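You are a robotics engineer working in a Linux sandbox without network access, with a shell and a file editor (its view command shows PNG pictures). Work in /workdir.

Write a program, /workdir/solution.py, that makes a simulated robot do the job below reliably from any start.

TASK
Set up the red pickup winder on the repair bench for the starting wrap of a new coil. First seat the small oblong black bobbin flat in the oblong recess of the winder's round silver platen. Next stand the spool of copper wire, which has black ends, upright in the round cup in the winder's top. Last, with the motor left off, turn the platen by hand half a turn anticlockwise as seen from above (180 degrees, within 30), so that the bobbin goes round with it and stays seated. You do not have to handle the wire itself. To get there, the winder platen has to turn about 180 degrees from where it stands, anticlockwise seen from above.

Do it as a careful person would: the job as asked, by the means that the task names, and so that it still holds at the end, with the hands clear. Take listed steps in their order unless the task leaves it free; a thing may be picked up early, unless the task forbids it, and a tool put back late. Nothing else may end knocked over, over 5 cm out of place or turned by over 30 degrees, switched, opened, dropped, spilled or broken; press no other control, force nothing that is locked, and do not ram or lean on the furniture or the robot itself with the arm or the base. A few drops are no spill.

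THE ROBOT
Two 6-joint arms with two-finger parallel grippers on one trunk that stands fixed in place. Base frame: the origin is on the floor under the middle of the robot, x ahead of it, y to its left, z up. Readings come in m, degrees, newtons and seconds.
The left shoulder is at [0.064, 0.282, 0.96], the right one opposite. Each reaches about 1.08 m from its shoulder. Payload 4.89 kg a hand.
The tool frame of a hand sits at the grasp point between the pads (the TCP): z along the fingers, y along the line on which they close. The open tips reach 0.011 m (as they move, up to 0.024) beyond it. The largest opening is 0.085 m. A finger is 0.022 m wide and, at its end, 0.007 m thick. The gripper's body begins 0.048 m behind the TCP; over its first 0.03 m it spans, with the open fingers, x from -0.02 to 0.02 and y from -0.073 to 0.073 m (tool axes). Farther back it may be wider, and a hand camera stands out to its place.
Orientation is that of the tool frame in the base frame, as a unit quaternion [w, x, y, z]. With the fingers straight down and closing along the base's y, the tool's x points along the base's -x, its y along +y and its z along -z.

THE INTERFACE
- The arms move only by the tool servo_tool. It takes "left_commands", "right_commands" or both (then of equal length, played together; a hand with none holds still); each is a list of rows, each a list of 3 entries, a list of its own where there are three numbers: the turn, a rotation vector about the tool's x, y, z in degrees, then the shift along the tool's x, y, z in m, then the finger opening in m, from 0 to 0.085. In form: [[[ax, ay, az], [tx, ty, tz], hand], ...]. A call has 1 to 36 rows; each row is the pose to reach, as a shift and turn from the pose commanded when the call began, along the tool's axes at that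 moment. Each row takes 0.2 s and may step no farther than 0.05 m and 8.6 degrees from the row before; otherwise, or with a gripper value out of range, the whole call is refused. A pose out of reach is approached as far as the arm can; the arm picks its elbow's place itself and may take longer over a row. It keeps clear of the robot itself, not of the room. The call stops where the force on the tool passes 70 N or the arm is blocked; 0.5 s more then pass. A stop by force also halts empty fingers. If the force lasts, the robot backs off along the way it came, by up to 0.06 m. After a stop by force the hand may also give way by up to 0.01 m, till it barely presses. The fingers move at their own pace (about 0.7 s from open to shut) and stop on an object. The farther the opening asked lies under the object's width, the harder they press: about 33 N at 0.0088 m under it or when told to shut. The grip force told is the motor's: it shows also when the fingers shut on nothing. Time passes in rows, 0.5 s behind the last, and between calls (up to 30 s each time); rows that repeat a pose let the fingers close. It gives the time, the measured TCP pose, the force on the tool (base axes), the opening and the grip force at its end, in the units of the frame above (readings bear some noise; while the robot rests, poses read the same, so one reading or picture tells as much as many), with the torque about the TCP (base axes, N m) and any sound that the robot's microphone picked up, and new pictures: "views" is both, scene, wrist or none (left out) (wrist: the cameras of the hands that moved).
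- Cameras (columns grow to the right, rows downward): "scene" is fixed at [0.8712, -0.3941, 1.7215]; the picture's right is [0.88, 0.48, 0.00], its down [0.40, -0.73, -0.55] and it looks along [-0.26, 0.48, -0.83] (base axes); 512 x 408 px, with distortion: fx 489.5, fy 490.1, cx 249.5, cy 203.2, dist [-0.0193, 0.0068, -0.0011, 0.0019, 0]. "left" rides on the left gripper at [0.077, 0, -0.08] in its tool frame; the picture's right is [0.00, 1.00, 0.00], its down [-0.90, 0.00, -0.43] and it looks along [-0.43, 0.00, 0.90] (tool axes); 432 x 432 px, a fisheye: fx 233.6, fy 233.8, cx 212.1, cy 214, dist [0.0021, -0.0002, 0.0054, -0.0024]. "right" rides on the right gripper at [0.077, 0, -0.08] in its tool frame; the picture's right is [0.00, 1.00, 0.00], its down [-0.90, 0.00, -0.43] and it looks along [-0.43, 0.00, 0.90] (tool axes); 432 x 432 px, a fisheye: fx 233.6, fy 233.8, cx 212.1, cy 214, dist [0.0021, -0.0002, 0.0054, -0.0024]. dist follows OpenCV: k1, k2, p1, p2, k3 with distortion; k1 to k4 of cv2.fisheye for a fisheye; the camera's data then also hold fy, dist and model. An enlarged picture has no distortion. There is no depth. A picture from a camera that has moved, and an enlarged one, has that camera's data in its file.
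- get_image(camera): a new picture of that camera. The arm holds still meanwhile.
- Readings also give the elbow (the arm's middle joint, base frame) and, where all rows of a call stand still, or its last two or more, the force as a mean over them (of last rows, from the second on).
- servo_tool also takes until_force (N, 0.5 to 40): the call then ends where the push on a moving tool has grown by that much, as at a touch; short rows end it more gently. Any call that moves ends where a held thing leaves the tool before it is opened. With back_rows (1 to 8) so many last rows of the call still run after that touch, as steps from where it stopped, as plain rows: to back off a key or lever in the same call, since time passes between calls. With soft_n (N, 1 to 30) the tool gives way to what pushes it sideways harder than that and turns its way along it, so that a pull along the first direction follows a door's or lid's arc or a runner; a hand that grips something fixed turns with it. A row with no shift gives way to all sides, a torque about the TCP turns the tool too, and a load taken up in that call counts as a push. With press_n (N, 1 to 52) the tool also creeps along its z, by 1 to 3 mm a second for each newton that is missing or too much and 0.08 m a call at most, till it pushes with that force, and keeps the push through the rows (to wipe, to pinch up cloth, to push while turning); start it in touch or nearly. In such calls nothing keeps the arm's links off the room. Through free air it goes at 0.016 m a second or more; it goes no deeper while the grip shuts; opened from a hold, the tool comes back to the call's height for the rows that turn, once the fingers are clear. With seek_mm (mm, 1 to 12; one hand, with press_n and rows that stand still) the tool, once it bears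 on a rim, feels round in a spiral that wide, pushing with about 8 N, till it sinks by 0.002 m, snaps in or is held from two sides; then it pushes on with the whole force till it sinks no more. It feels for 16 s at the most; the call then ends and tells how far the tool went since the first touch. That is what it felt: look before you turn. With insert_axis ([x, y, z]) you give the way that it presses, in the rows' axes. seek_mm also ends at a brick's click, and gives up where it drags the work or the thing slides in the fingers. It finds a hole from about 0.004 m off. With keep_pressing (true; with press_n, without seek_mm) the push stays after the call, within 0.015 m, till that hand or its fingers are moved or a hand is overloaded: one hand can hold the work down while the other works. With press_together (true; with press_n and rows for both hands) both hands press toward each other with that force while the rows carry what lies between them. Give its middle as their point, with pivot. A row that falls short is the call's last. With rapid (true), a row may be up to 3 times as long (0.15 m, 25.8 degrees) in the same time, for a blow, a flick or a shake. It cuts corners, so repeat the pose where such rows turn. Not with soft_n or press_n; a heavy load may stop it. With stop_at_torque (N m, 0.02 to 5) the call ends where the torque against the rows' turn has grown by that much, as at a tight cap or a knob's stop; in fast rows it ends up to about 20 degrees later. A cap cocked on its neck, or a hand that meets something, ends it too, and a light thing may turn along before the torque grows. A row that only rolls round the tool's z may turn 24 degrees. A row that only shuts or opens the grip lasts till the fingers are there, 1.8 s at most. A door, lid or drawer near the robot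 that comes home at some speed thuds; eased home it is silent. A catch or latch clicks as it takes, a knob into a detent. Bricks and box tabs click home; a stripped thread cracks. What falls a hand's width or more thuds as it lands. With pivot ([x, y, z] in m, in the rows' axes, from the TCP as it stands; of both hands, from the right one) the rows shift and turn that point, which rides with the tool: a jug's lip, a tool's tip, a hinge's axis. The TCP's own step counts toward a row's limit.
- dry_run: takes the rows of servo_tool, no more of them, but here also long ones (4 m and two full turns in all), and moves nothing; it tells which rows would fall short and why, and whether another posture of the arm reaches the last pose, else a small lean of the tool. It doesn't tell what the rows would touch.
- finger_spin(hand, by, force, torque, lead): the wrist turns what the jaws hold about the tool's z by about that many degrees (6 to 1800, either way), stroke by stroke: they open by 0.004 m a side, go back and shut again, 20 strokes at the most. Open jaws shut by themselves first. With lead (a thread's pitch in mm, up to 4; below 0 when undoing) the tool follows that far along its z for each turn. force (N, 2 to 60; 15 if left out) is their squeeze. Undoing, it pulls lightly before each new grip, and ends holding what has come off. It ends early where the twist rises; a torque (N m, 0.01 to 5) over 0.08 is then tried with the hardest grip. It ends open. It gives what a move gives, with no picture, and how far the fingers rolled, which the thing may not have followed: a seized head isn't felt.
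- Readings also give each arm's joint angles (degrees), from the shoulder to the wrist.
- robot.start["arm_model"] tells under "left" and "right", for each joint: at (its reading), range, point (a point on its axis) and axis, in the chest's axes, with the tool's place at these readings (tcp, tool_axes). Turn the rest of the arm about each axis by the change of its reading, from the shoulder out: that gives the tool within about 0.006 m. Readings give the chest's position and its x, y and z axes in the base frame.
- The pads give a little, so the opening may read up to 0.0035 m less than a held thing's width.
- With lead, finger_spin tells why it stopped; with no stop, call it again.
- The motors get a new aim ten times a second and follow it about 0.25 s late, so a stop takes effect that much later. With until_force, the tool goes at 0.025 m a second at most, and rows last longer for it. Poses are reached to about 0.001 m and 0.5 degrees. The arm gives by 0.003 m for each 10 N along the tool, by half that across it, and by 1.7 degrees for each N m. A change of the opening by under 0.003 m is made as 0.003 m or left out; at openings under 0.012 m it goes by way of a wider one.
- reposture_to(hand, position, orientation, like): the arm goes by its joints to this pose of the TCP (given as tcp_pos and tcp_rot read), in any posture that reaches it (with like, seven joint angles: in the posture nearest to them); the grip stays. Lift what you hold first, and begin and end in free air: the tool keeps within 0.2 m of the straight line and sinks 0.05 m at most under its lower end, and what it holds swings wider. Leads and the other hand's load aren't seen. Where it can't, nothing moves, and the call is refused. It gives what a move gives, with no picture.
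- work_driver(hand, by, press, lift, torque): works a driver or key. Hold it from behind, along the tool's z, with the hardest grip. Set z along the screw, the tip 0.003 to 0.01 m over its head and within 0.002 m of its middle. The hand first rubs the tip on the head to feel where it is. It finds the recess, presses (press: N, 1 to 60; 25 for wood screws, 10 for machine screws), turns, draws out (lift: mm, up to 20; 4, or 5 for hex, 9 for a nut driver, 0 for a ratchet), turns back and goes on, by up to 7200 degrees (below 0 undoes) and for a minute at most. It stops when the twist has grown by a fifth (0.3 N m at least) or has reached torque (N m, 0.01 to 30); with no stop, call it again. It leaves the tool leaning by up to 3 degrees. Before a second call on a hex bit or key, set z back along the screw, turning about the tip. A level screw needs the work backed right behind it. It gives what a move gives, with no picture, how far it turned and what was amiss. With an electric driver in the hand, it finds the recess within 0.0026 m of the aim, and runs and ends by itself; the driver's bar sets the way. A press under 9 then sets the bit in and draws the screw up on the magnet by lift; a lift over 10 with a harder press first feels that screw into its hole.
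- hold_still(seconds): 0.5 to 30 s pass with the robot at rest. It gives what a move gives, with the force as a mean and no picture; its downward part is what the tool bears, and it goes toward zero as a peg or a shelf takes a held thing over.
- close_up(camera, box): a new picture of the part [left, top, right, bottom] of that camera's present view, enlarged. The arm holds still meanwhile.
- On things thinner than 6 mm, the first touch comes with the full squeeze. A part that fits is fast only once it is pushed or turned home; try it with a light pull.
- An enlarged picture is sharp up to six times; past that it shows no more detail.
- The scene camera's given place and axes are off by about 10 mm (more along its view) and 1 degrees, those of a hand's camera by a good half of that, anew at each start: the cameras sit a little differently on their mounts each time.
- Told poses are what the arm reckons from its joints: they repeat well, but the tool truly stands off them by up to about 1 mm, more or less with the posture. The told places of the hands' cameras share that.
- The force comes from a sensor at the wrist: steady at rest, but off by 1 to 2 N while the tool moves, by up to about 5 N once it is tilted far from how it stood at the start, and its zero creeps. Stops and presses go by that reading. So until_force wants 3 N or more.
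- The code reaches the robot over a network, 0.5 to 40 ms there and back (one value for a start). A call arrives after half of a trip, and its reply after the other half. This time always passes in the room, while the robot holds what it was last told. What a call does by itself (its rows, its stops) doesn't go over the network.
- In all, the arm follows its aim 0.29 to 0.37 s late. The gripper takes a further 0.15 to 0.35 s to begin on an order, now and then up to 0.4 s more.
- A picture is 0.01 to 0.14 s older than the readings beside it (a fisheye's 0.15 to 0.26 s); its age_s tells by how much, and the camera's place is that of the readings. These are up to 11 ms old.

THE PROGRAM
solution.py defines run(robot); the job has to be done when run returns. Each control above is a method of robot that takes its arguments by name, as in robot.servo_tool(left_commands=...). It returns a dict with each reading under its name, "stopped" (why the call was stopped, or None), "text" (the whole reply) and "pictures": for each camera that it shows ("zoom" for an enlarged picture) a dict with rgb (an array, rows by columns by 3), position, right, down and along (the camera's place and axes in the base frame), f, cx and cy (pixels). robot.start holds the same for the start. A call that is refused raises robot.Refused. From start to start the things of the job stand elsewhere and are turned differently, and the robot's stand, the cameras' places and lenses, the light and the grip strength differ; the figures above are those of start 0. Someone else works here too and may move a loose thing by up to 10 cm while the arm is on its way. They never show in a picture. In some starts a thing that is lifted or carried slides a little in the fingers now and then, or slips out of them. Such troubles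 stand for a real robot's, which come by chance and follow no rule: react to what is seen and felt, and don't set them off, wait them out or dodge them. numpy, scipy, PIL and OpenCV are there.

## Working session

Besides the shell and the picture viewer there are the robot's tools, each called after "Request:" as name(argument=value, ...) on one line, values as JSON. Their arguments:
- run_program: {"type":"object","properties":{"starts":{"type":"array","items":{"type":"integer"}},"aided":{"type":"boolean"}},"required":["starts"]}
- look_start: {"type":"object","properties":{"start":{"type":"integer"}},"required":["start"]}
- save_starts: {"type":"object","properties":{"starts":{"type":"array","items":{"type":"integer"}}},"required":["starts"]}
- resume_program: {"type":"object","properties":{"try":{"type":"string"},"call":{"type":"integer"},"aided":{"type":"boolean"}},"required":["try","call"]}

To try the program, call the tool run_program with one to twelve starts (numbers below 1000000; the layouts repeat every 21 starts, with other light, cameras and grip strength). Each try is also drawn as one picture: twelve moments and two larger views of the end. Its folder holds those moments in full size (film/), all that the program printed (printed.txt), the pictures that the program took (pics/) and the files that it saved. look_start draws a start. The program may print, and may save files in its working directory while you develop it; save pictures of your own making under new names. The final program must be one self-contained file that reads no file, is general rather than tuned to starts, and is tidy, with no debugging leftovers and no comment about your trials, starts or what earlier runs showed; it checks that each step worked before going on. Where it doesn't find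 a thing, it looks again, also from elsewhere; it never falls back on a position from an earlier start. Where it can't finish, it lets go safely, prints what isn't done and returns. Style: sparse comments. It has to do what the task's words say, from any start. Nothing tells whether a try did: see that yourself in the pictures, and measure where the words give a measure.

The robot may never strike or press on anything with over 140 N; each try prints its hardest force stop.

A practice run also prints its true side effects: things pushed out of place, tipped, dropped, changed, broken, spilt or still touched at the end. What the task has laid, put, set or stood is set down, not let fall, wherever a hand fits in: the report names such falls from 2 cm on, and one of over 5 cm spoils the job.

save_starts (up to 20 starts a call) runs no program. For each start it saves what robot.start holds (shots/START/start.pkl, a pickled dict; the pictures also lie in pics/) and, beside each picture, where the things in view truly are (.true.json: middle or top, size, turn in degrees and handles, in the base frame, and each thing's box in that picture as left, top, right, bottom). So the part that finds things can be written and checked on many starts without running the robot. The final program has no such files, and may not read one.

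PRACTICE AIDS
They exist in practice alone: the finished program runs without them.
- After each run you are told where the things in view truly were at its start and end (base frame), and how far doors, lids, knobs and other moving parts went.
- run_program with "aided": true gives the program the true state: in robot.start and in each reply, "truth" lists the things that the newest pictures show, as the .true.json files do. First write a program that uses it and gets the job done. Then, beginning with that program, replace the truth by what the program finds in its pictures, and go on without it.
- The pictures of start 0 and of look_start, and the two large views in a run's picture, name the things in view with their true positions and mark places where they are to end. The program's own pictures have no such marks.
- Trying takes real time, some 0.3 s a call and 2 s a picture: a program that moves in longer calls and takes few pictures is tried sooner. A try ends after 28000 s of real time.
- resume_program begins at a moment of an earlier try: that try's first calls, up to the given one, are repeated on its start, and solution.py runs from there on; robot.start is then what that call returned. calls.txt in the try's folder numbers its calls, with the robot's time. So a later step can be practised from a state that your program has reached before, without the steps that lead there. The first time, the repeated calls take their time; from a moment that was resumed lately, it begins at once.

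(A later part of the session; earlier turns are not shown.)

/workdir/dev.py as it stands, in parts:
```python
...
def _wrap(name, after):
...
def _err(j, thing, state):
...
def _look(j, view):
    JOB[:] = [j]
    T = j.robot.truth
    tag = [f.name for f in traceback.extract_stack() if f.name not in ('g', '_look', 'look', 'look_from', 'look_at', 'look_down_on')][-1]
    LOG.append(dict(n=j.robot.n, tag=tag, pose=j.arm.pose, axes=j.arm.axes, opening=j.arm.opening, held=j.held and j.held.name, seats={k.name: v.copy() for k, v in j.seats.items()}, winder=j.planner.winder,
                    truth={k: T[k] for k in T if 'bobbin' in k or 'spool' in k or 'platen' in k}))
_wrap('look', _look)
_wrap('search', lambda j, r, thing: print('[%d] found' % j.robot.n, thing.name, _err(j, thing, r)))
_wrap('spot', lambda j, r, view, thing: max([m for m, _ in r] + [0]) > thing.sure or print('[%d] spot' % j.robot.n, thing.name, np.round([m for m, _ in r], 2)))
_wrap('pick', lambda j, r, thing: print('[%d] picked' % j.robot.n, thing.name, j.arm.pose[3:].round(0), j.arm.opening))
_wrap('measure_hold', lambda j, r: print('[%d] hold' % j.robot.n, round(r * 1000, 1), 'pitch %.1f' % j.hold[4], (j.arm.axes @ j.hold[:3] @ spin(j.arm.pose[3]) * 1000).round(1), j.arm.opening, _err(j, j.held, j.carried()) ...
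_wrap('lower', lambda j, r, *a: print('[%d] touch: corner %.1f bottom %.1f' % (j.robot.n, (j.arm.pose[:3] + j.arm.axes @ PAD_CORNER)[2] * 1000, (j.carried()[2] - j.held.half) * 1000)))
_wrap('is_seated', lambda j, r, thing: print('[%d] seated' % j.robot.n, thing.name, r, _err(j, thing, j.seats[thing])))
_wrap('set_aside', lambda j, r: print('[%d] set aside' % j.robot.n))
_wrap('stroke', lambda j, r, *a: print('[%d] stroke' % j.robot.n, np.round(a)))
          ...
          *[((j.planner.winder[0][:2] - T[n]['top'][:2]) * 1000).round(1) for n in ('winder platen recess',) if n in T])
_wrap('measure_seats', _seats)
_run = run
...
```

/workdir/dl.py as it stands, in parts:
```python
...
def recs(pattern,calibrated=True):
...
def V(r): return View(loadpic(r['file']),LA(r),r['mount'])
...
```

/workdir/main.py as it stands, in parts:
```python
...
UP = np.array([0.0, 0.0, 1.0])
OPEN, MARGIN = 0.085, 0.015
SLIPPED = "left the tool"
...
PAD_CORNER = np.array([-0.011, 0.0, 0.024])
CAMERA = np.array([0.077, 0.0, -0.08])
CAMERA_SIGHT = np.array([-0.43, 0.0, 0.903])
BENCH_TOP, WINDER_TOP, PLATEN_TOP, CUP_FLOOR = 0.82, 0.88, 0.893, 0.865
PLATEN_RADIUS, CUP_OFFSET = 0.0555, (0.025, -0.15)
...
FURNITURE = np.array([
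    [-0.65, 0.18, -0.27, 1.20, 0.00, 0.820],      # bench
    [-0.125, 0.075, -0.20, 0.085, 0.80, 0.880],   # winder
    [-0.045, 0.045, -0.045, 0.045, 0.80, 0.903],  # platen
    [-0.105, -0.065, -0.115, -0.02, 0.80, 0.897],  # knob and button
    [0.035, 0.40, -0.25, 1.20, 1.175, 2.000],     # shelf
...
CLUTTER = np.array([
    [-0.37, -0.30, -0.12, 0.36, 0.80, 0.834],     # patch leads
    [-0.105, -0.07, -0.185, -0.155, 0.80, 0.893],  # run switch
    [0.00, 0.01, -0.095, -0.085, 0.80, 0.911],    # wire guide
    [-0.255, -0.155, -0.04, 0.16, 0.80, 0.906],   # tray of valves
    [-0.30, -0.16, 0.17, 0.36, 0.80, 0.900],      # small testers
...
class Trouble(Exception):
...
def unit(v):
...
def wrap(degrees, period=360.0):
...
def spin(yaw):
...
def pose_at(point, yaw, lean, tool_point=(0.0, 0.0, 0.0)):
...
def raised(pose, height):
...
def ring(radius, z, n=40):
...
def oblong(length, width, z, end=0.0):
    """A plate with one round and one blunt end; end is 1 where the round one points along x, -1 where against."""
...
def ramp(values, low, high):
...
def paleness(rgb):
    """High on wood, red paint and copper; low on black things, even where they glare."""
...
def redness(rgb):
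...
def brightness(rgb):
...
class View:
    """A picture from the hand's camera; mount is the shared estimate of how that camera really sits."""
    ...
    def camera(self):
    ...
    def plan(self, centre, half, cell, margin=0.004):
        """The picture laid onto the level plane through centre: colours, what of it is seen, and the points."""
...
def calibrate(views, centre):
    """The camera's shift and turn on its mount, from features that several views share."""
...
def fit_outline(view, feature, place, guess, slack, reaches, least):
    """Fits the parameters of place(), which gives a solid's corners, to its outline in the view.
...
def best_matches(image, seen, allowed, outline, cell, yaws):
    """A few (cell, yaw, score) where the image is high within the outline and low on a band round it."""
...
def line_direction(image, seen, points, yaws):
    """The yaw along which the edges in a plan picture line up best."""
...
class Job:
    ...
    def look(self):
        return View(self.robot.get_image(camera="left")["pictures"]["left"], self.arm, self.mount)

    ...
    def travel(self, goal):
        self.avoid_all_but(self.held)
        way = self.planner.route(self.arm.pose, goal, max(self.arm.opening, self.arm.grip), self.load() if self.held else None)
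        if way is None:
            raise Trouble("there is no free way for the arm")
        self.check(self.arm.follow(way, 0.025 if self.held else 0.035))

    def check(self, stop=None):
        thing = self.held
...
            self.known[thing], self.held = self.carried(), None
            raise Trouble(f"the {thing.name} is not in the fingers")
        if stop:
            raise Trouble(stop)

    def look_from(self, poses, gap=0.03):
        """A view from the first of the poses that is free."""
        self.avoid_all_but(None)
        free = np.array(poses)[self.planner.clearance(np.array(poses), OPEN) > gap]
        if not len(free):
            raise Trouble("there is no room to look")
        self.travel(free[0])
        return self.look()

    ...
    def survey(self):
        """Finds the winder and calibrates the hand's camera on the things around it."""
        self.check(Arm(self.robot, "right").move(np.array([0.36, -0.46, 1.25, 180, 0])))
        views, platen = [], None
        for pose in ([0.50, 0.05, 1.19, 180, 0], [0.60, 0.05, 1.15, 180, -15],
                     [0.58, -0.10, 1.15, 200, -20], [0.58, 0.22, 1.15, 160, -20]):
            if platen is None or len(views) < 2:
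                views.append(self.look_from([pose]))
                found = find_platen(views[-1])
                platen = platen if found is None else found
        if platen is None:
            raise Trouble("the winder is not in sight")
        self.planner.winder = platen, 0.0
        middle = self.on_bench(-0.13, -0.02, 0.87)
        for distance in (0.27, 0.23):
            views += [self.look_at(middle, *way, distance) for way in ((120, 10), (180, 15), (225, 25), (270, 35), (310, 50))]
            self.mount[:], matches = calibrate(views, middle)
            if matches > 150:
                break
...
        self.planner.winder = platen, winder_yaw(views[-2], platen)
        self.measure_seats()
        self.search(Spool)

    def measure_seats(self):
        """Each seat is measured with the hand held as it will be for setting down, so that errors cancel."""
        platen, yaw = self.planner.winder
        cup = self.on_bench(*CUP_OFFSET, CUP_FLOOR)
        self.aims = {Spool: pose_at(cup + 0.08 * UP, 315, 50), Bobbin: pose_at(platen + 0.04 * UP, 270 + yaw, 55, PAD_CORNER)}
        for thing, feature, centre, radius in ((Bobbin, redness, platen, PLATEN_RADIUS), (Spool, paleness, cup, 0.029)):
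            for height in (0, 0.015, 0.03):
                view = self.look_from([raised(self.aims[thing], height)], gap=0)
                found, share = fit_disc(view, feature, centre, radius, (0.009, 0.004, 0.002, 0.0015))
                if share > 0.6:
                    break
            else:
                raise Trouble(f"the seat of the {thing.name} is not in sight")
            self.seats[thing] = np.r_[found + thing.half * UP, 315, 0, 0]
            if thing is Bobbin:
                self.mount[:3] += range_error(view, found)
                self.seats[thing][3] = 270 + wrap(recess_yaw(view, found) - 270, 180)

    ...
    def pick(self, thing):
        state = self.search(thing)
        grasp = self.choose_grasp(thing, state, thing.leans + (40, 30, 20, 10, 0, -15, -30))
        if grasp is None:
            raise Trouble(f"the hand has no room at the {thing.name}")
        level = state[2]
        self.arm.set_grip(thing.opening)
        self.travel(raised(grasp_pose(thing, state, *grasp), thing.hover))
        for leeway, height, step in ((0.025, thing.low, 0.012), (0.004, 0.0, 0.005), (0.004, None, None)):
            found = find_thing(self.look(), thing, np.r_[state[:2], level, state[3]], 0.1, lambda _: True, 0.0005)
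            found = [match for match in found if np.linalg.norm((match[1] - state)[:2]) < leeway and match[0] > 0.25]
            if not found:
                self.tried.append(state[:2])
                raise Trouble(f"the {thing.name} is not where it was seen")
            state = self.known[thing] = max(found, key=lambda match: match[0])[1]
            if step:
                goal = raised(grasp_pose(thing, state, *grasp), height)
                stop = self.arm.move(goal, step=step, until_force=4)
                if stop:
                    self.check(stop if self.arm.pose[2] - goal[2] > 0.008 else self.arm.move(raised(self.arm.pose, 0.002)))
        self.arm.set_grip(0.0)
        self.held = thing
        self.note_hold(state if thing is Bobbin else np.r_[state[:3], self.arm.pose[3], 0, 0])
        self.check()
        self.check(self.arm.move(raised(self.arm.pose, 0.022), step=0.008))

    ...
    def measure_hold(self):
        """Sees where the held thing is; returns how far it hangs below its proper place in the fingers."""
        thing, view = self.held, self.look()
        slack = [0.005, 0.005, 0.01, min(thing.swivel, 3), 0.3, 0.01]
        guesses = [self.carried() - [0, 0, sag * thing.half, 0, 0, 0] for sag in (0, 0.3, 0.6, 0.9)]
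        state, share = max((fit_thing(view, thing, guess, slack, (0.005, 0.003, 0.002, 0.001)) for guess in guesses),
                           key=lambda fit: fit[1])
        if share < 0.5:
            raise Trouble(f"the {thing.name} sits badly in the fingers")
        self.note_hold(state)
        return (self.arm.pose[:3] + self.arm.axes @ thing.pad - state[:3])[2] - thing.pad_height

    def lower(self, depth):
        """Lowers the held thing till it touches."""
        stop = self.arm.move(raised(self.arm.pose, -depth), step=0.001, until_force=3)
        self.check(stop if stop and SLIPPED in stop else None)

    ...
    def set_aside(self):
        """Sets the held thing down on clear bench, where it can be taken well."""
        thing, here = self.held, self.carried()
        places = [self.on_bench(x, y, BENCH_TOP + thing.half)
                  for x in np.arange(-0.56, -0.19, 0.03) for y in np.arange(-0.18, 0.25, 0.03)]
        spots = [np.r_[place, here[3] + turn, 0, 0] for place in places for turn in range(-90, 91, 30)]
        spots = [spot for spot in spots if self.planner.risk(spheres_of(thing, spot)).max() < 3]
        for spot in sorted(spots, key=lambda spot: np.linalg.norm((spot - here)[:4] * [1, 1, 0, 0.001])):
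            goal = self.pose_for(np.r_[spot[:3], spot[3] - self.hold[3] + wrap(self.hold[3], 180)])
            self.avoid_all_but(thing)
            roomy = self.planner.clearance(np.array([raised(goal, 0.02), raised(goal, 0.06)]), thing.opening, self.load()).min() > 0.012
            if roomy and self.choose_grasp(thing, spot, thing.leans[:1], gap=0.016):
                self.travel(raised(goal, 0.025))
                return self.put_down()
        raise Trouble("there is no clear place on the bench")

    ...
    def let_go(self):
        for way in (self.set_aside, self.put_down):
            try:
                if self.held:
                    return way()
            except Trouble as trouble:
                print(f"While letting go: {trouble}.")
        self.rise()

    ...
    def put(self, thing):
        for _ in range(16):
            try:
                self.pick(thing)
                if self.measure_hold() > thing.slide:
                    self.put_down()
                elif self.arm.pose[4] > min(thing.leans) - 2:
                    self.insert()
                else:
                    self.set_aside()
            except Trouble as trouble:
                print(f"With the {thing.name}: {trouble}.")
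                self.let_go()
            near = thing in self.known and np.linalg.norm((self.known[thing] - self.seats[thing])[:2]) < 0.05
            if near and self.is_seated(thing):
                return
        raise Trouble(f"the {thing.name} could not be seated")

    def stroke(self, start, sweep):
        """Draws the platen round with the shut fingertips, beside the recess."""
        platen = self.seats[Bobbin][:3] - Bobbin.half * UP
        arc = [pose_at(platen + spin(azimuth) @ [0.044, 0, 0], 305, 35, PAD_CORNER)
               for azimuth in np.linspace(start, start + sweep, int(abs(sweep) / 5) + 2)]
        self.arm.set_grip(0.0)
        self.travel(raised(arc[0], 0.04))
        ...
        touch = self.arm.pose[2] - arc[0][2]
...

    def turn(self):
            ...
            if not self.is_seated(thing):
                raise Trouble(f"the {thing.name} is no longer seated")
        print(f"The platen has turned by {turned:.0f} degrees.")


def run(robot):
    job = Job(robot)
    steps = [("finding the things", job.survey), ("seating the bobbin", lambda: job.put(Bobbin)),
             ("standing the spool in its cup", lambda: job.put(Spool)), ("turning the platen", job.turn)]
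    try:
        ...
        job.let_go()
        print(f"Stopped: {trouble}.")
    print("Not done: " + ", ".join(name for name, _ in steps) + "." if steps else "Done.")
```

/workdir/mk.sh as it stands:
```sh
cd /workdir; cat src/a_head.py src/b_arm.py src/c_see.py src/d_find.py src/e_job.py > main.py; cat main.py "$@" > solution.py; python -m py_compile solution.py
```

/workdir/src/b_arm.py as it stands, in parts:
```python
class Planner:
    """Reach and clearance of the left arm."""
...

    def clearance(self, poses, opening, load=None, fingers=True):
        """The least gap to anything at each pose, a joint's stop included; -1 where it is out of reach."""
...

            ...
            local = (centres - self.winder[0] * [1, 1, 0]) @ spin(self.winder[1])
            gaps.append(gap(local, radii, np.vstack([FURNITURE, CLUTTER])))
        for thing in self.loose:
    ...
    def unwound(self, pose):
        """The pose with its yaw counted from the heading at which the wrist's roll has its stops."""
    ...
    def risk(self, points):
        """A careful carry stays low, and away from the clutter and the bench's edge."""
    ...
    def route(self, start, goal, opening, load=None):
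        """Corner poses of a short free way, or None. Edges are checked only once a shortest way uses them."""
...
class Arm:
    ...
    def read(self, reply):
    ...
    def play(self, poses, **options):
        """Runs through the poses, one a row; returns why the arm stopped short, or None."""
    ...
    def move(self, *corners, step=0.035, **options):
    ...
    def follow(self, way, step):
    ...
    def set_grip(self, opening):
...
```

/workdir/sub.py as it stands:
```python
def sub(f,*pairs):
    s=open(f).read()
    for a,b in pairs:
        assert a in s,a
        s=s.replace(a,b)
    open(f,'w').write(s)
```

View /workdir/pics/a.png

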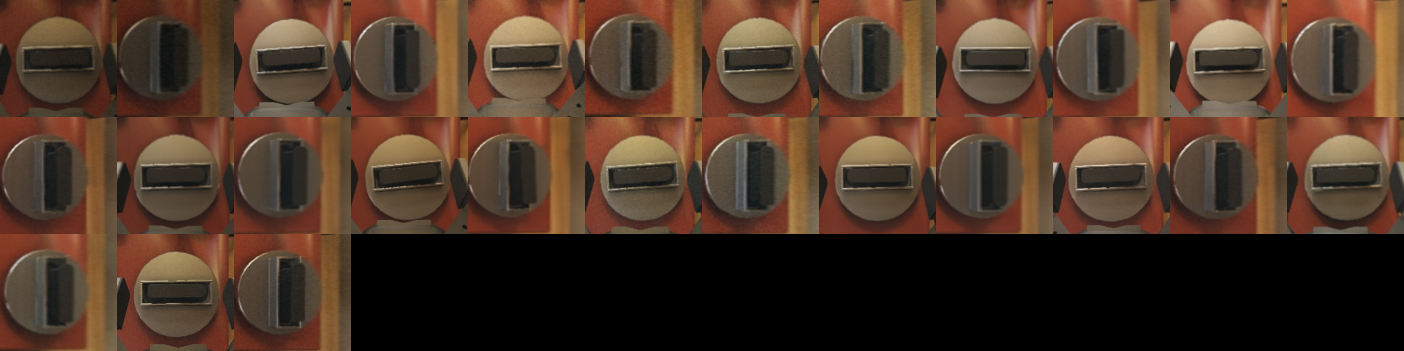

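```bash
cd /workdir && cp -r src src_v1 && cat > src/d_find.py <<'E'


class Bobbin:
    """A thing's state is (x, y, z, yaw, pitch, roll, end) of its middle.

    Grasps come in groups of (lean, opening, turns from the thing's yaw), the best first.
    """
    name, half, width, seat_depth = "bobbin", 0.009, 0.016, 0.0095
    face, face_height, yaws, rolls, sure = oblong(0.076, 0.020, 0), 0.0, range(0, 180, 10), (0, 180, 100, -100), 0.6
    slack = [0.02, 0.02, 0.0001, 20, 0.05, 0.05, 0.5]
    spheres = np.array([[x, 0, 0, 0.012] for x in (-0.03, -0.01, 0.01, 0.03)])
    hover, low, gate, slide = 0.075, 0.024, np.array([-0.036, 0, 0.03]), 0.006
    shifts = (0, 0), (0, 0), (0, 1.5), (0, -1.5), (1.5, 0), (-1.5, 0), (1.5, 1.5), (-1.5, -1.5), (1.5, -1.5), (-1.5, 1.5)
    makeshifts = ([(lean, 0.036, (0, 180)) for lean in (55, 40, 20, 0, -15, -30)]
                  + [(lean, OPEN, (90, -90)) for lean in (20, 0, -20)])

    @staticmethod
    def corners(end):
        return np.vstack([oblong(0.080, 0.022, z, end) for z in (-0.009, -0.007)] + [oblong(0.0675, 0.0165, 0.009, end)])

    @staticmethod
    def grasps(state):
        """Upright, it is taken by its sides; fallen over, by its ends, to be tipped back."""
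        if is_upright(state):
            return [(lean, opening, (0, 180)) for opening in (0.052, 0.036) for lean in (55, 50, 60)]
        return [(-35, OPEN, [turn for turn in (90, -90) if abs(wrap(state[5] + turn)) < abs(state[5])])]

    @staticmethod
    def contact(state, turn, lean):
        """A point of the thing, and where on the pads it belongs."""
        if turn % 180:
            return placed(np.array([0, 0, 0.008 if is_upright(state) else -0.008]), state), [0.003, 0, 0.0095]
        return state[:3] - 0.0045 * UP, PAD_CORNER * [np.sign(lean), 1, 1]


class Spool:
    name, half, width, seat_depth = "spool", 0.027, 0.053, 0.015
    face, face_height, yaws, rolls, sure = ring(0.027, 0), 0.027, [0], [0], 0.42
    slack = [0.02, 0.02, 0.005, 0.001, 0.05, 0.05, 0.01]
    spheres = np.c_[np.vstack([ring(0.018, -0.016, 6), ring(0.018, 0.016, 6)]), np.full(12, 0.012)]
    hover, low, gate, slide = 0.09, 0.042, np.array([0, 0, 0.04]), 0.012
    shifts = (0, 0), (-2.5, 0), (2.5, 0), (0, 0), (-5, 0), (5, 0), (0, 2), (0, -2), (-3, 2), (3, -2), (-3, -2), (3, 2)
    makeshifts = [(lean, OPEN, range(0, 360, 15)) for lean in (40, 30, 20, 10, 0, -15, -30)]

    @staticmethod
    def corners(_):
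        return np.vstack([ring(0.0264, 0.027), ring(0.0264, 0.0245)])

    @staticmethod
    def grasps(_):
        return [(lean, OPEN, range(0, 360, 15)) for lean in (50, 55, 45, 60)]

    @staticmethod
    def contact(state, *_):
        return state[:3] + 0.019 * UP, [0, 0, 0]


def resting(point, yaw=0.0, roll=0.0):
    return np.r_[point, yaw, 0, roll, 0]


def is_upright(state):
    return abs(state[5]) < 45


def placed(points, state):
    return points @ Rotation.from_euler("ZYX", state[3:6], degrees=True).as_matrix().T + state[:3]


def spheres_of(thing, state):
    return np.c_[placed(thing.spheres[:, :3], state), thing.spheres[:, 3]]


def best(matches):
    return max(matches, key=lambda match: match[1], default=(None, 0))


def fit_thing(view, thing, guess, slack, reaches=(0.006, 0.003, 0.0015)):
    return fit_outline(view, paleness, lambda x: placed(thing.corners(x[6]), x), guess, slack, reaches, least=6)


def find_thing(view, thing, middle, half, allowed):
    """(state, merit) of black outlines of the thing's shape, resting on the level plane through middle."""
    rgb, seen, points = view.plan(middle + (thing.half + thing.face_height) * UP, half, 0.003)
    black = ramp(paleness(rgb) / np.percentile(paleness(view.rgb), 85), 0.6, 0.3) * ramp(redness(rgb), 50, 30)
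    steep = unit(view.camera()[0] - points)[..., 2] > 0.67
    slack, found = np.r_[0.02, 0.02, 0.0001, thing.slack[3:]], []
    for cell, yaw, score in best_matches(black, seen, allowed(points) & steep, thing.face, 0.003, thing.yaws):
        fits = [fit_thing(view, thing, resting(points[cell] - thing.face_height * UP, yaw, roll), slack) for roll in thing.rolls]
        state, share = max(fits, key=lambda fit: fit[1] + 0.05 * is_upright(fit[0]))
        found.append((state, score * share))
    return found


def find_platen(view):
    """The centre of a grey disc on a red top, or None."""
    rgb, seen, points = view.plan(np.array([0.85, 0.05, PLATEN_TOP]), 0.45, 0.003)
    for cell, _, score in best_matches(ramp(redness(rgb), 70, 35), seen, True, ring(0.055, 0), 0.003, [0]):
        centre, share = fit_disc(view, redness, points[cell], PLATEN_RADIUS, (0.012, 0.006, 0.004))
        if score > 0.3 and share > 0.6:
            return centre
    return None


def fit_disc(view, feature, guess, radius, reaches=(0.009, 0.004, 0.002, 0.0015)):
    place = lambda x: ring(x[2], guess[2]) + [x[0], x[1], 0]
    x, share = fit_outline(view, feature, place, [*guess[:2], radius], [0.02, 0.02, 0.001], reaches, least=3)
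    return np.r_[x[:2], guess[2]], share


def range_error(view, platen):
    """The shift of the camera along its line of sight that gives the platen its true size."""
    place = lambda x: ring(PLATEN_RADIUS, 0) + x
    centre = fit_outline(view, redness, place, platen, [0.02] * 3, (0.004, 0.002, 0.0015), least=3)[0]
    origin, axes = view.camera()
    return (centre - origin) @ axes * np.clip(platen[2] - centre[2], -0.005, 0.005) / (centre - origin)[2]


def winder_yaw(view, platen):
    rgb, seen, points = view.plan(np.r_[platen[:2] - [0.025, 0.055], WINDER_TOP], 0.17, 0.001)
    return line_direction(redness(rgb), seen, points, np.arange(60, 120, 1.5)) - 90


def recess_yaw(view, platen, near):
    rgb, seen, points = view.plan(platen + 0.009 * UP, 0.05, 0.0005)
    seen &= np.linalg.norm(points - platen, axis=2) < 0.045
    return near + wrap(line_direction(brightness(rgb), seen, points, np.arange(0, 180, 1.5)) - near, 180)
E
cat > src/e_job.py <<'E'


class Job:
    def __init__(self, robot):
        self.robot, self.arm, self.planner = robot, Arm(robot, "left"), Planner(robot.start)
        self.mount = np.zeros(6)
        self.seats, self.known = {}, {}
        self.held = self.hold = self.first_yaw = None

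    def on_bench(self, x, y, z):
        platen, yaw = self.planner.winder
        return platen * [1, 1, 0] + spin(yaw) @ [x, y, z]

    def level(self, points):
        """The height of what lies under each point."""
        on_platen = np.linalg.norm((points[..., :3] - self.planner.winder[0])[..., :2], axis=-1) < PLATEN_RADIUS
        return np.where(on_platen, PLATEN_TOP, np.where(self.planner.over(points, FURNITURE[1:2]), WINDER_TOP, BENCH_TOP))

    def avoid_all_but(self, thing):
        self.planner.loose = [spheres_of(other, state) for other, state in self.known.items() if other is not thing]

    def travel(self, goal):
        self.avoid_all_but(self.held)
        way = self.planner.route(self.arm.pose, goal, max(self.arm.opening, self.arm.grip), self.load())
        if way is None:
            raise Trouble("there is no free way for the arm")
        self.check(self.arm.follow(way, 0.025 if self.held else 0.035))

    def check(self, stop=None):
        thing = self.held
        if thing and (self.arm.opening < thing.width / 2 or SLIPPED in (stop or "")):
            self.known[thing], self.held = self.carried(), None
            raise Trouble(f"the {thing.name} is not in the fingers")
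        if stop:
            raise Trouble(stop)

    def look(self):
        return View(self.robot.get_image(camera="left")["pictures"]["left"], self.arm, self.mount)

    def look_from(self, poses, gap=0.03):
        """A view from the first of the poses that is free."""
        self.avoid_all_but(None)
        free = np.array(poses)[self.planner.clearance(np.array(poses), OPEN) > gap]
        if not len(free):
            raise Trouble("there is no room to look")
        self.travel(free[0])
        return self.look()

    def look_at(self, point, yaw, lean, distance):
        sight = CAMERA + distance * CAMERA_SIGHT
        return self.look_from([pose_at(point - [back, 0, 0], yaw, lean, sight) for back in np.arange(0, 0.3, 0.02)])

    def look_down_on(self, point, height):
        now = self.planner.unwound(self.arm.pose)[3]
        ways = sorted(itertools.product(np.arange(0, 0.2, 0.04), range(90, 331, 30), range(-5, 56, 15)),
                      key=lambda way: 5000 * way[0] + abs(way[1] - now) + 8 * abs(way[2] - 10))
        above = np.r_[point[:2], self.level(point) + height]
        return self.look_from([pose_at(above - [back, 0, 0], yaw, lean, CAMERA) for back, yaw, lean in ways], gap=0.02)

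    def look_into_seat(self, thing, height=0.0):
        """The hand is held as for setting down, so that errors of the camera cancel."""
        if thing is Spool:
            pose = pose_at(self.on_bench(*CUP_OFFSET, CUP_FLOOR + 0.08), 315, 50)
        else:
            pose = pose_at(self.on_bench(0, 0, PLATEN_TOP + 0.04), 270 + self.planner.winder[1], 55, PAD_CORNER)
        return self.look_from([raised(pose, height + more) for more in (0, 0.02, 0.04)], gap=0.002)

    def survey(self):
        """Finds the winder and calibrates the hand's camera on the things around it."""
        self.check(Arm(self.robot, "right").move(np.array([0.36, -0.46, 1.25, 180, 0])))
        views, platen = [], None
        for pose in ([0.50, 0.05, 1.19, 180, 0], [0.60, 0.05, 1.15, 180, -15],
                     [0.58, -0.10, 1.15, 200, -20], [0.58, 0.22, 1.15, 160, -20]):
            if platen is None or len(views) < 2:
                views.append(self.look_from([pose]))
                found = find_platen(views[-1])
                platen = platen if found is None else found
        if platen is None:
            raise Trouble("the winder is not in sight")
        self.planner.winder = platen, 0.0
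        middle = self.on_bench(-0.13, -0.02, 0.87)
        for distance in (0.27, 0.23):
            views += [self.look_at(middle, *way, distance) for way in ((120, 10), (180, 15), (225, 25), (270, 35), (310, 50))]
            self.mount[:], matches = calibrate(views, middle)
            if matches > 150:
                break
        platen = fit_disc(views[-2], redness, platen, PLATEN_RADIUS, (0.025, 0.012, 0.006, 0.003))[0]
        self.planner.winder = platen, winder_yaw(views[-2], platen)
        for thing in (Bobbin, Spool):
            self.measure_seat(thing)
        self.first_yaw = self.seats[Bobbin][3]
        self.find(Spool)

    def measure_seat(self, thing):
        feature, guess, radius = {Bobbin: (redness, self.planner.winder[0], PLATEN_RADIUS),
                                  Spool: (paleness, self.on_bench(*CUP_OFFSET, CUP_FLOOR), 0.029)}[thing]
        for height in (0, 0.015, 0.03):
            view = self.look_into_seat(thing, height)
            centre, share = fit_disc(view, feature, guess, radius)
            if share > 0.6:
                break
        else:
            raise Trouble(f"the seat of the {thing.name} is not in sight")
        self.seats[thing] = resting(centre + thing.half * UP, 315)
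        if thing is Bobbin:
            self.mount[:3] += range_error(view, centre)
            self.seats[thing][3] = recess_yaw(view, centre, near=270)

    def spot(self, view, thing):
        """(state, merit) of matches for the thing on the bench, the winder and its platen."""
        over, found = self.planner.over, []
        for x, y, level, half in ((-0.25, 0.05, BENCH_TOP, 0.42), (-0.025, -0.06, WINDER_TOP, 0.2), (0, 0, PLATEN_TOP, 0.12)):
            found += find_thing(view, thing, self.on_bench(x, y, level), half, lambda points: (
                (self.level(points) == level) & over(points, FURNITURE[:1]) & ~over(points, CLUTTER[3:])))
        return found

    def guesses(self, thing):
        """Where the thing was last, then plain matches while looking round, then the doubtful ones."""
        if thing in self.known:
            yield self.known[thing]
        doubtful = []
        for x, y in ((-0.48, -0.1), (-0.22, -0.15), (-0.48, 0.14), (-0.05, -0.06), (-0.55, 0.32)):
            matches = self.spot(self.look_down_on(self.on_bench(x, y, 0), 0.32), thing)
            yield from (state for state, merit in matches if merit > thing.sure)
            doubtful += [match for match in matches if match[1] <= thing.sure]
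        yield from (state for state, _ in sorted(doubtful, key=lambda match: -match[1])[:3])

    def find(self, thing):
        """The thing's state as seen from close above."""
        found = []
        for guess in self.guesses(thing):
            matches = self.spot(self.look_down_on(guess, 0.18 + 2 * thing.half), thing)
            state, merit = best(matches)
            if merit > thing.sure / 2 and np.linalg.norm((state - guess)[:2]) > 0.04:
                state, merit = best(self.spot(self.look_down_on(state, 0.18 + 2 * thing.half), thing))
            found.append((state, merit))
            if merit > thing.sure:
                break
        state, merit = best(found)
        if merit < thing.sure / 2:
            raise Trouble(f"the {thing.name} is not in sight")
        self.known[thing] = state
        return state

    def grasp_pose(self, thing, state, turn, lean):
        point, pad = thing.contact(state, turn, lean)
        if self.level(state) == PLATEN_TOP:
            point[2] = max(point[2], PLATEN_TOP + Bobbin.seat_depth + 0.001)
        return pose_at(point, state[3] + turn, lean, pad)

    def choose_grasp(self, thing, state, groups, gap=0.006):
        """(turn, lean, opening) of a free grasp, or None."""
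        self.avoid_all_but(thing)
        clearance = self.planner.clearance
        for lean, opening, turns in groups:
            poses = np.array([self.grasp_pose(thing, state, turn, lean) for turn in turns])
            gaps = np.min([clearance(raised(poses, height), opening, fingers=False) for height in (0, 0.04, 0.09)], 0)
            free = (gaps > gap) & (clearance(raised(poses, 0.015), opening, leads=False) > gap / 2) & (
                clearance(poses, opening, leads=False) > 0)
            if free.any():
                swings = np.abs([self.planner.unwound(pose)[3] - self.seats[thing][3] for pose in poses])
                return turns[np.argmax(np.where(free, np.minimum(gaps, 0.02) * 1e4 - swings, -1e3))], lean, opening
        return None

    def pick(self, thing, state, grasp):
        if grasp is None:
            raise Trouble(f"the hand has no room at the {thing.name}")
        turn, lean, opening = grasp
        self.arm.set_grip(opening)
        self.travel(raised(self.grasp_pose(thing, state, turn, lean), thing.hover))
        for height in (thing.low, 0.0):
            if height or lean > -10:
                state, share = fit_thing(self.look(), thing, state, thing.slack)
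                if share < 0.45:
                    raise Trouble(f"the {thing.name} is not where it was seen")
                self.known[thing] = state
            goal = raised(self.grasp_pose(thing, state, turn, lean), height)
            self.check(self.arm.move(goal, step=0.005 + height / 4, until_force=4))
        self.arm.set_grip(0.0)
        self.held = thing
        self.note_hold(state if thing is Bobbin else resting(state[:3], self.arm.pose[3]))
        widest = np.ptp(placed(thing.corners(0), state) @ self.arm.axes[:, 1])
        stop = "the fingers have not closed on it"
        if thing.width - 0.003 < self.arm.opening < widest + 0.003:
            stop = self.arm.move(raised(self.arm.pose, 0.022), step=0.005, until_force=10)
        if stop:
            self.release()
        self.check(stop)

    def note_hold(self, state):
        if abs(wrap(state[3] - self.arm.pose[3])) > 135:
            state = np.r_[state[:3], state[3] + 180, -state[4:]]
        self.hold = np.r_[(state[:3] - self.arm.pose[:3]) @ self.arm.axes, state[3] - self.arm.pose[3], state[4:]]

    def carried(self):
        return np.r_[self.arm.pose[:3] + self.arm.axes @ self.hold[:3], self.arm.pose[3] + self.hold[3], self.hold[4:]]

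    def load(self):
        if self.held is None:
            return None
        spheres = spheres_of(self.held, self.carried())
        return np.c_[(spheres[:, :3] - self.arm.pose[:3]) @ self.arm.axes, spheres[:, 3]]

    def pose_for(self, state, tip=0):
        return pose_at(state[:3], state[3] - self.hold[3], self.arm.pose[4] + abs(tip), self.hold[:3])

    def measure_hold(self):
        """Sees where the held thing is; returns how far it has slid down."""
        thing, view, before = self.held, self.look(), self.carried()
        slack = [0.005, 0.005, 0.01, min(thing.slack[3], 3), 0.3, 0.05, 0.01]
        guesses = [np.r_[before[:3] - sag * thing.half * UP, before[3:]] for sag in (0, 0.3, 0.6, 0.9)]
        state, share = best(fit_thing(view, thing, guess, slack, (0.005, 0.003, 0.002, 0.001)) for guess in guesses)
        if share < 0.5 or self.arm.opening > thing.width + 0.0014:
            raise Trouble(f"the {thing.name} sits badly in the fingers")
        self.note_hold(state)
        return before[2] - state[2]

    def lower(self, depth):
        """Lowers the held thing till it touches."""
        stop = self.arm.move(raised(self.arm.pose, -depth), step=0.001, until_force=3)
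        self.check(stop if stop and SLIPPED in stop else None)

    def release(self):
        self.known[self.held], self.held = self.carried(), None
        self.arm.set_grip(min(self.arm.opening + 0.018, OPEN))
        self.rise()

    def rise(self):
        self.arm.move(raised(self.arm.pose, np.clip(1.0 - self.arm.pose[2], 0, 0.055)), step=0.012)
        self.arm.set_grip(OPEN)

    def put_down(self):
        self.lower(self.arm.pose[2] - BENCH_TOP)
        self.release()

    def set_aside(self, tip=0):
        """Sets the held thing down on clear bench where it can be taken well, rolled by tip degrees."""
        thing, here = self.held, self.carried()
        roll = wrap(here[5] + np.sign(wrap(-here[3] + self.arm.pose[3])) * tip)
        spots = [resting(self.on_bench(x, y, BENCH_TOP + thing.half + 0.007), here[3] + turn, roll)
                 for x in np.arange(-0.56, -0.19, 0.03) for y in np.arange(-0.18, 0.25, 0.03) for turn in range(-90, 91, 30)]
        spots = [spot for spot in spots if self.planner.risk(spheres_of(thing, spot)).max() < 3]
        self.avoid_all_but(thing)
        for spot in sorted(spots, key=lambda spot: np.linalg.norm((spot - here)[:4] * [1, 1, 0, 0.001])):
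            goal = raised(self.pose_for(spot, tip), 0.02)
            roomy = self.planner.clearance(np.array([goal, raised(goal, 0.04)]), OPEN, self.load()).min() > 0.012
            if roomy and self.choose_grasp(thing, spot, thing.grasps(spot)[:1], gap=0.016):
                self.travel(goal)
                return self.put_down()
        raise Trouble("there is no clear place on the bench")

    def let_go(self):
        for way in (self.set_aside, self.put_down):
            try:
                if self.held:
                    return way()
            except Trouble as trouble:
                print(f"While letting go: {trouble}.")
        self.rise()

    def insert(self):
        thing = self.held
        seat = self.seats[thing]
        gate = resting(seat[:3] + spin(self.planner.winder[1]) @ thing.gate, seat[3])
        self.travel(self.pose_for(gate))
        for along, across in thing.shifts:
            self.measure_hold()
            goal = self.pose_for(resting(seat[:3] + spin(seat[3]) @ [along, across, 0] / 1000, seat[3]))
            above = raised(goal, thing.gate[2])
            self.check(self.arm.move(above, raised(goal, thing.seat_depth + 0.008), step=0.01))
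            self.check(self.arm.move(raised(goal, thing.seat_depth + 0.007)))
            self.lower(thing.seat_depth + 0.02)
            pads_over_rim = (self.arm.pose[:3] + self.arm.axes @ PAD_CORNER - seat[:3])[2] + thing.half - thing.seat_depth
            if self.arm.pose[2] - goal[2] < thing.seat_depth - 0.005 or pads_over_rim < 0.0015:
                return self.release()
            self.check(self.arm.move(above, self.pose_for(gate), step=0.012))
        self.set_aside()
        self.measure_seat(thing)

    def is_seated(self, thing):
        seat = self.seats[thing]
        view = self.look_into_seat(thing, 0.02)
        if thing is Spool:
            state, share = fit_thing(view, thing, seat, [0.005, 0.005, 0.01, 0.1, 0.05, 0.05, 0.01])
            return share > 0.5 and np.linalg.norm((state - seat)[:2]) < 0.005 and abs(state[2] - seat[2]) < 0.006
        state, merit = best(find_thing(view, thing, seat[:3] - thing.half * UP, 0.08, lambda _: True))
        if merit < 0.3 or np.linalg.norm((state - seat)[:2]) > 0.004:
            return False
        top = lambda x: placed(oblong(0.0675, 0.0165, 0.009), x)
        state, share = fit_outline(self.look_at(seat[:3], 180, -25, 0.22), paleness, top, seat[:6],
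                                   [1e-4, 0.002, 0.01, 0.1, 10, 0.1], (0.005, 0.003, 0.0015), least=6)
        return share > 0.25 and abs(state[2] - seat[2]) < 0.004 and abs(state[4]) < 3

    def handle(self, thing):
        """Takes the thing up and seats it, or else leaves it better placed for the next try."""
        state = self.find(thing)
        grasp = self.choose_grasp(thing, state, thing.grasps(state))
        self.pick(thing, state, grasp or self.choose_grasp(thing, state, thing.makeshifts))
        if grasp is None:
            self.set_aside()
        elif not is_upright(state):
            self.set_aside(tip=90)
        elif self.measure_hold() > thing.slide:
            self.put_down()
        else:
            self.insert()

    def put(self, thing):
        for _ in range(16):
            try:
                self.handle(thing)
            except Trouble as trouble:
                print(f"With the {thing.name}: {trouble}.")
                self.let_go()
            near = thing in self.known and np.linalg.norm((self.known[thing] - self.seats[thing])[:2]) < 0.05
            if near and self.is_seated(thing):
                return
        raise Trouble(f"the {thing.name} could not be seated")

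    def stroke(self, start, sweep):
        """Draws the platen round with the shut fingertips, beside the recess."""
        platen = self.seats[Bobbin][:3] - Bobbin.half * UP
        arc = [pose_at(platen + spin(azimuth) @ [0.044, 0, 0], 305, 35, PAD_CORNER)
               for azimuth in np.linspace(start, start + sweep, int(abs(sweep) / 5) + 2)]
        self.arm.set_grip(0.0)
        self.travel(raised(arc[0], 0.04))
        self.check(self.arm.move(raised(arc[0], 0.008), step=0.01))
        self.arm.move(raised(arc[0], -0.006), step=0.001, until_force=4)
        touch = self.arm.pose[2] - arc[0][2]
        if touch < 0.003:
            self.arm.play([raised(pose, touch - 0.001) for pose in arc])
        self.rise()

    def turn(self):
        seat = self.known[Bobbin] = self.seats[Bobbin]
        for _ in range(8):
            left = self.first_yaw + 180 - seat[3]
            if abs(left) < 10:
                break
            side = 125 if left > 0 else 180
            start = side + wrap(seat[3] + 45 - side, 90)
            sweep = min(left + 1, 92, 230 - start)
            self.stroke(start, sweep)
            seat[3] = recess_yaw(self.look_into_seat(Bobbin), seat[:3] - Bobbin.half * UP, near=seat[3] + sweep / 2)
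        turned = seat[3] - self.first_yaw
        print(f"The platen has turned by {turned:.0f} degrees.")
        if abs(180 - turned) > 20:
            raise Trouble("the platen does not follow the fingers")
        for thing in (Bobbin, Spool):
            if not self.is_seated(thing):
                raise Trouble(f"the {thing.name} is no longer seated")


def run(robot):
    job = Job(robot)
    steps = [("finding the things", job.survey), ("seating the bobbin", lambda: job.put(Bobbin)),
             ("standing the spool in its cup", lambda: job.put(Spool)), ("turning the platen", job.turn)]
    try:
        while steps:
            steps[0][1]()
            steps.pop(0)
        job.travel(np.array([0.55, 0.2, 1.12, 270, 30]))
    except (Trouble, robot.Refused) as trouble:
        job.let_go()
        print(f"Stopped: {trouble}.")
    print("Not done: " + ", ".join(name for name, _ in steps) + "." if steps else "Done.")
E
python - <<'E'
from sub import sub
sub('src/b_arm.py',('load=None, fingers=True):','load=None, fingers=True, leads=True):'),
('np.vstack([FURNITURE, CLUTTER])','np.vstack([FURNITURE, CLUTTER if leads else CLUTTER[1:]])'))
s=open('dev.py').read()
i=s.index("_wrap('search'");j=s.index("_wrap('measure_hold'")
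s=s[:i]+'''_wrap('find', lambda j, r, thing: print('[%d] found' % j.robot.n, thing.name, 'roll %.0f' % r[5], _err(j, thing, r)))
_wrap('spot', lambda j, r, view, thing: best(r)[1] > thing.sure or print('[%d] spot' % j.robot.n, thing.name, '%.2f' % best(r)[1]))
_wrap('pick', lambda j, r, thing, state, grasp: print('[%d] picked' % j.robot.n, thing.name, grasp, j.arm.pose[3].round(0), j.arm.opening))
'''+s[j:]
s=s.replace("_wrap('set_aside', lambda j, r: print(","_wrap('set_aside', lambda j, r, *a: print(").replace("_wrap('measure_seats', _seats)","_wrap('survey', _seats)").replace("'look_down_on')]","'look_down_on', 'look_into_seat')]")
open('dev.py','w').write(s)
E
sh mk.sh dev.py
cat > t15.py <<'E'
from dl import *
from lib0 import load
cv2.setNumThreads(1)
# seated check from above, on earlier pictures; empty recess as negatives
for d,log in list(recs('runs/01[234]*')):
    out=[]
    for r in log:
        if r['tag'] in('turn','measure_seats') and abs(r['pose'][4]-55)<2:
            seat=[q for q in log if 'bobbin' in q['seats']][0]['seats']['bobbin']
            s,m=best(find_thing(V(r),Bobbin,seat[:3]-0.009*UP,0.08,lambda _:True))
            out.append('%s %.2f %s'%(r['tag'][0],m,'' if s is None else '%.1f r%.0f'%(np.linalg.norm((s-seat[:3].tolist().__add__([0]*4))[:2])*1000,s[5])))
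    print(d[5:],' | '.join(out))
E
OMP_NUM_THREADS=1 python t15.py
```

```text
012_start0 m 0.10 102.3 r0 | t 0.54 1.8 r0 | t 0.66 1.8 r0
012_start6 m 0.09 101.1 r0 | t 0.57 1.5 r0 | t 0.74 4.4 r0
013_start4 m 0.06 111.6 r0 | t 0.62 1.5 r-0 | t 0.77 0.8 r-0
013_start7 m 0.06 100.3 r0
013_start12 m 0.11 48.0 r-100 | t 0.58 2.0 r0 | t 0.51 2.3 r180
013_start14 m 0.15 47.8 r180
013_start15 m 0.09 102.1 r0 | t 0.54 1.6 r0 | t 0.69 0.9 r-0
013_start16 m 0.10 101.3 r100 | t 0.60 1.6 r-0 | t 0.77 0.9 r-0
013_start17 m 0.08 30.5 r-0
013_start18 m 0.08 104.0 r0 | t 0.56 2.0 r-0 | t 0.59 3.6 r-100
014_start7 m 0.07 100.8 r0 | t 0.57 1.7 r-0 | t 0.64 4.8 r100 | t 0.59 1.4 r180
014_start8 m 0.10 28.8 r180 | t 0.54 1.4 r0 | t 0.54 1.6 r100
014_start14 m 0.15 49.7 r-0 | t 0.55 2.6 r0 | t 0.69 0.7 r-0
014_start17 m 0.07 29.3 r-0 | t 0.53 1.9 r-0 | t 0.64 1.2 r-0
014_start19 m 0.05 101.6 r0 | t 0.54 2.0 r0 | t 0.66 6.3 r0
014_start20 m 0.09 32.6 r-0 | t 0.53 2.1 r0 | t 0.68 0.8 r-0
```

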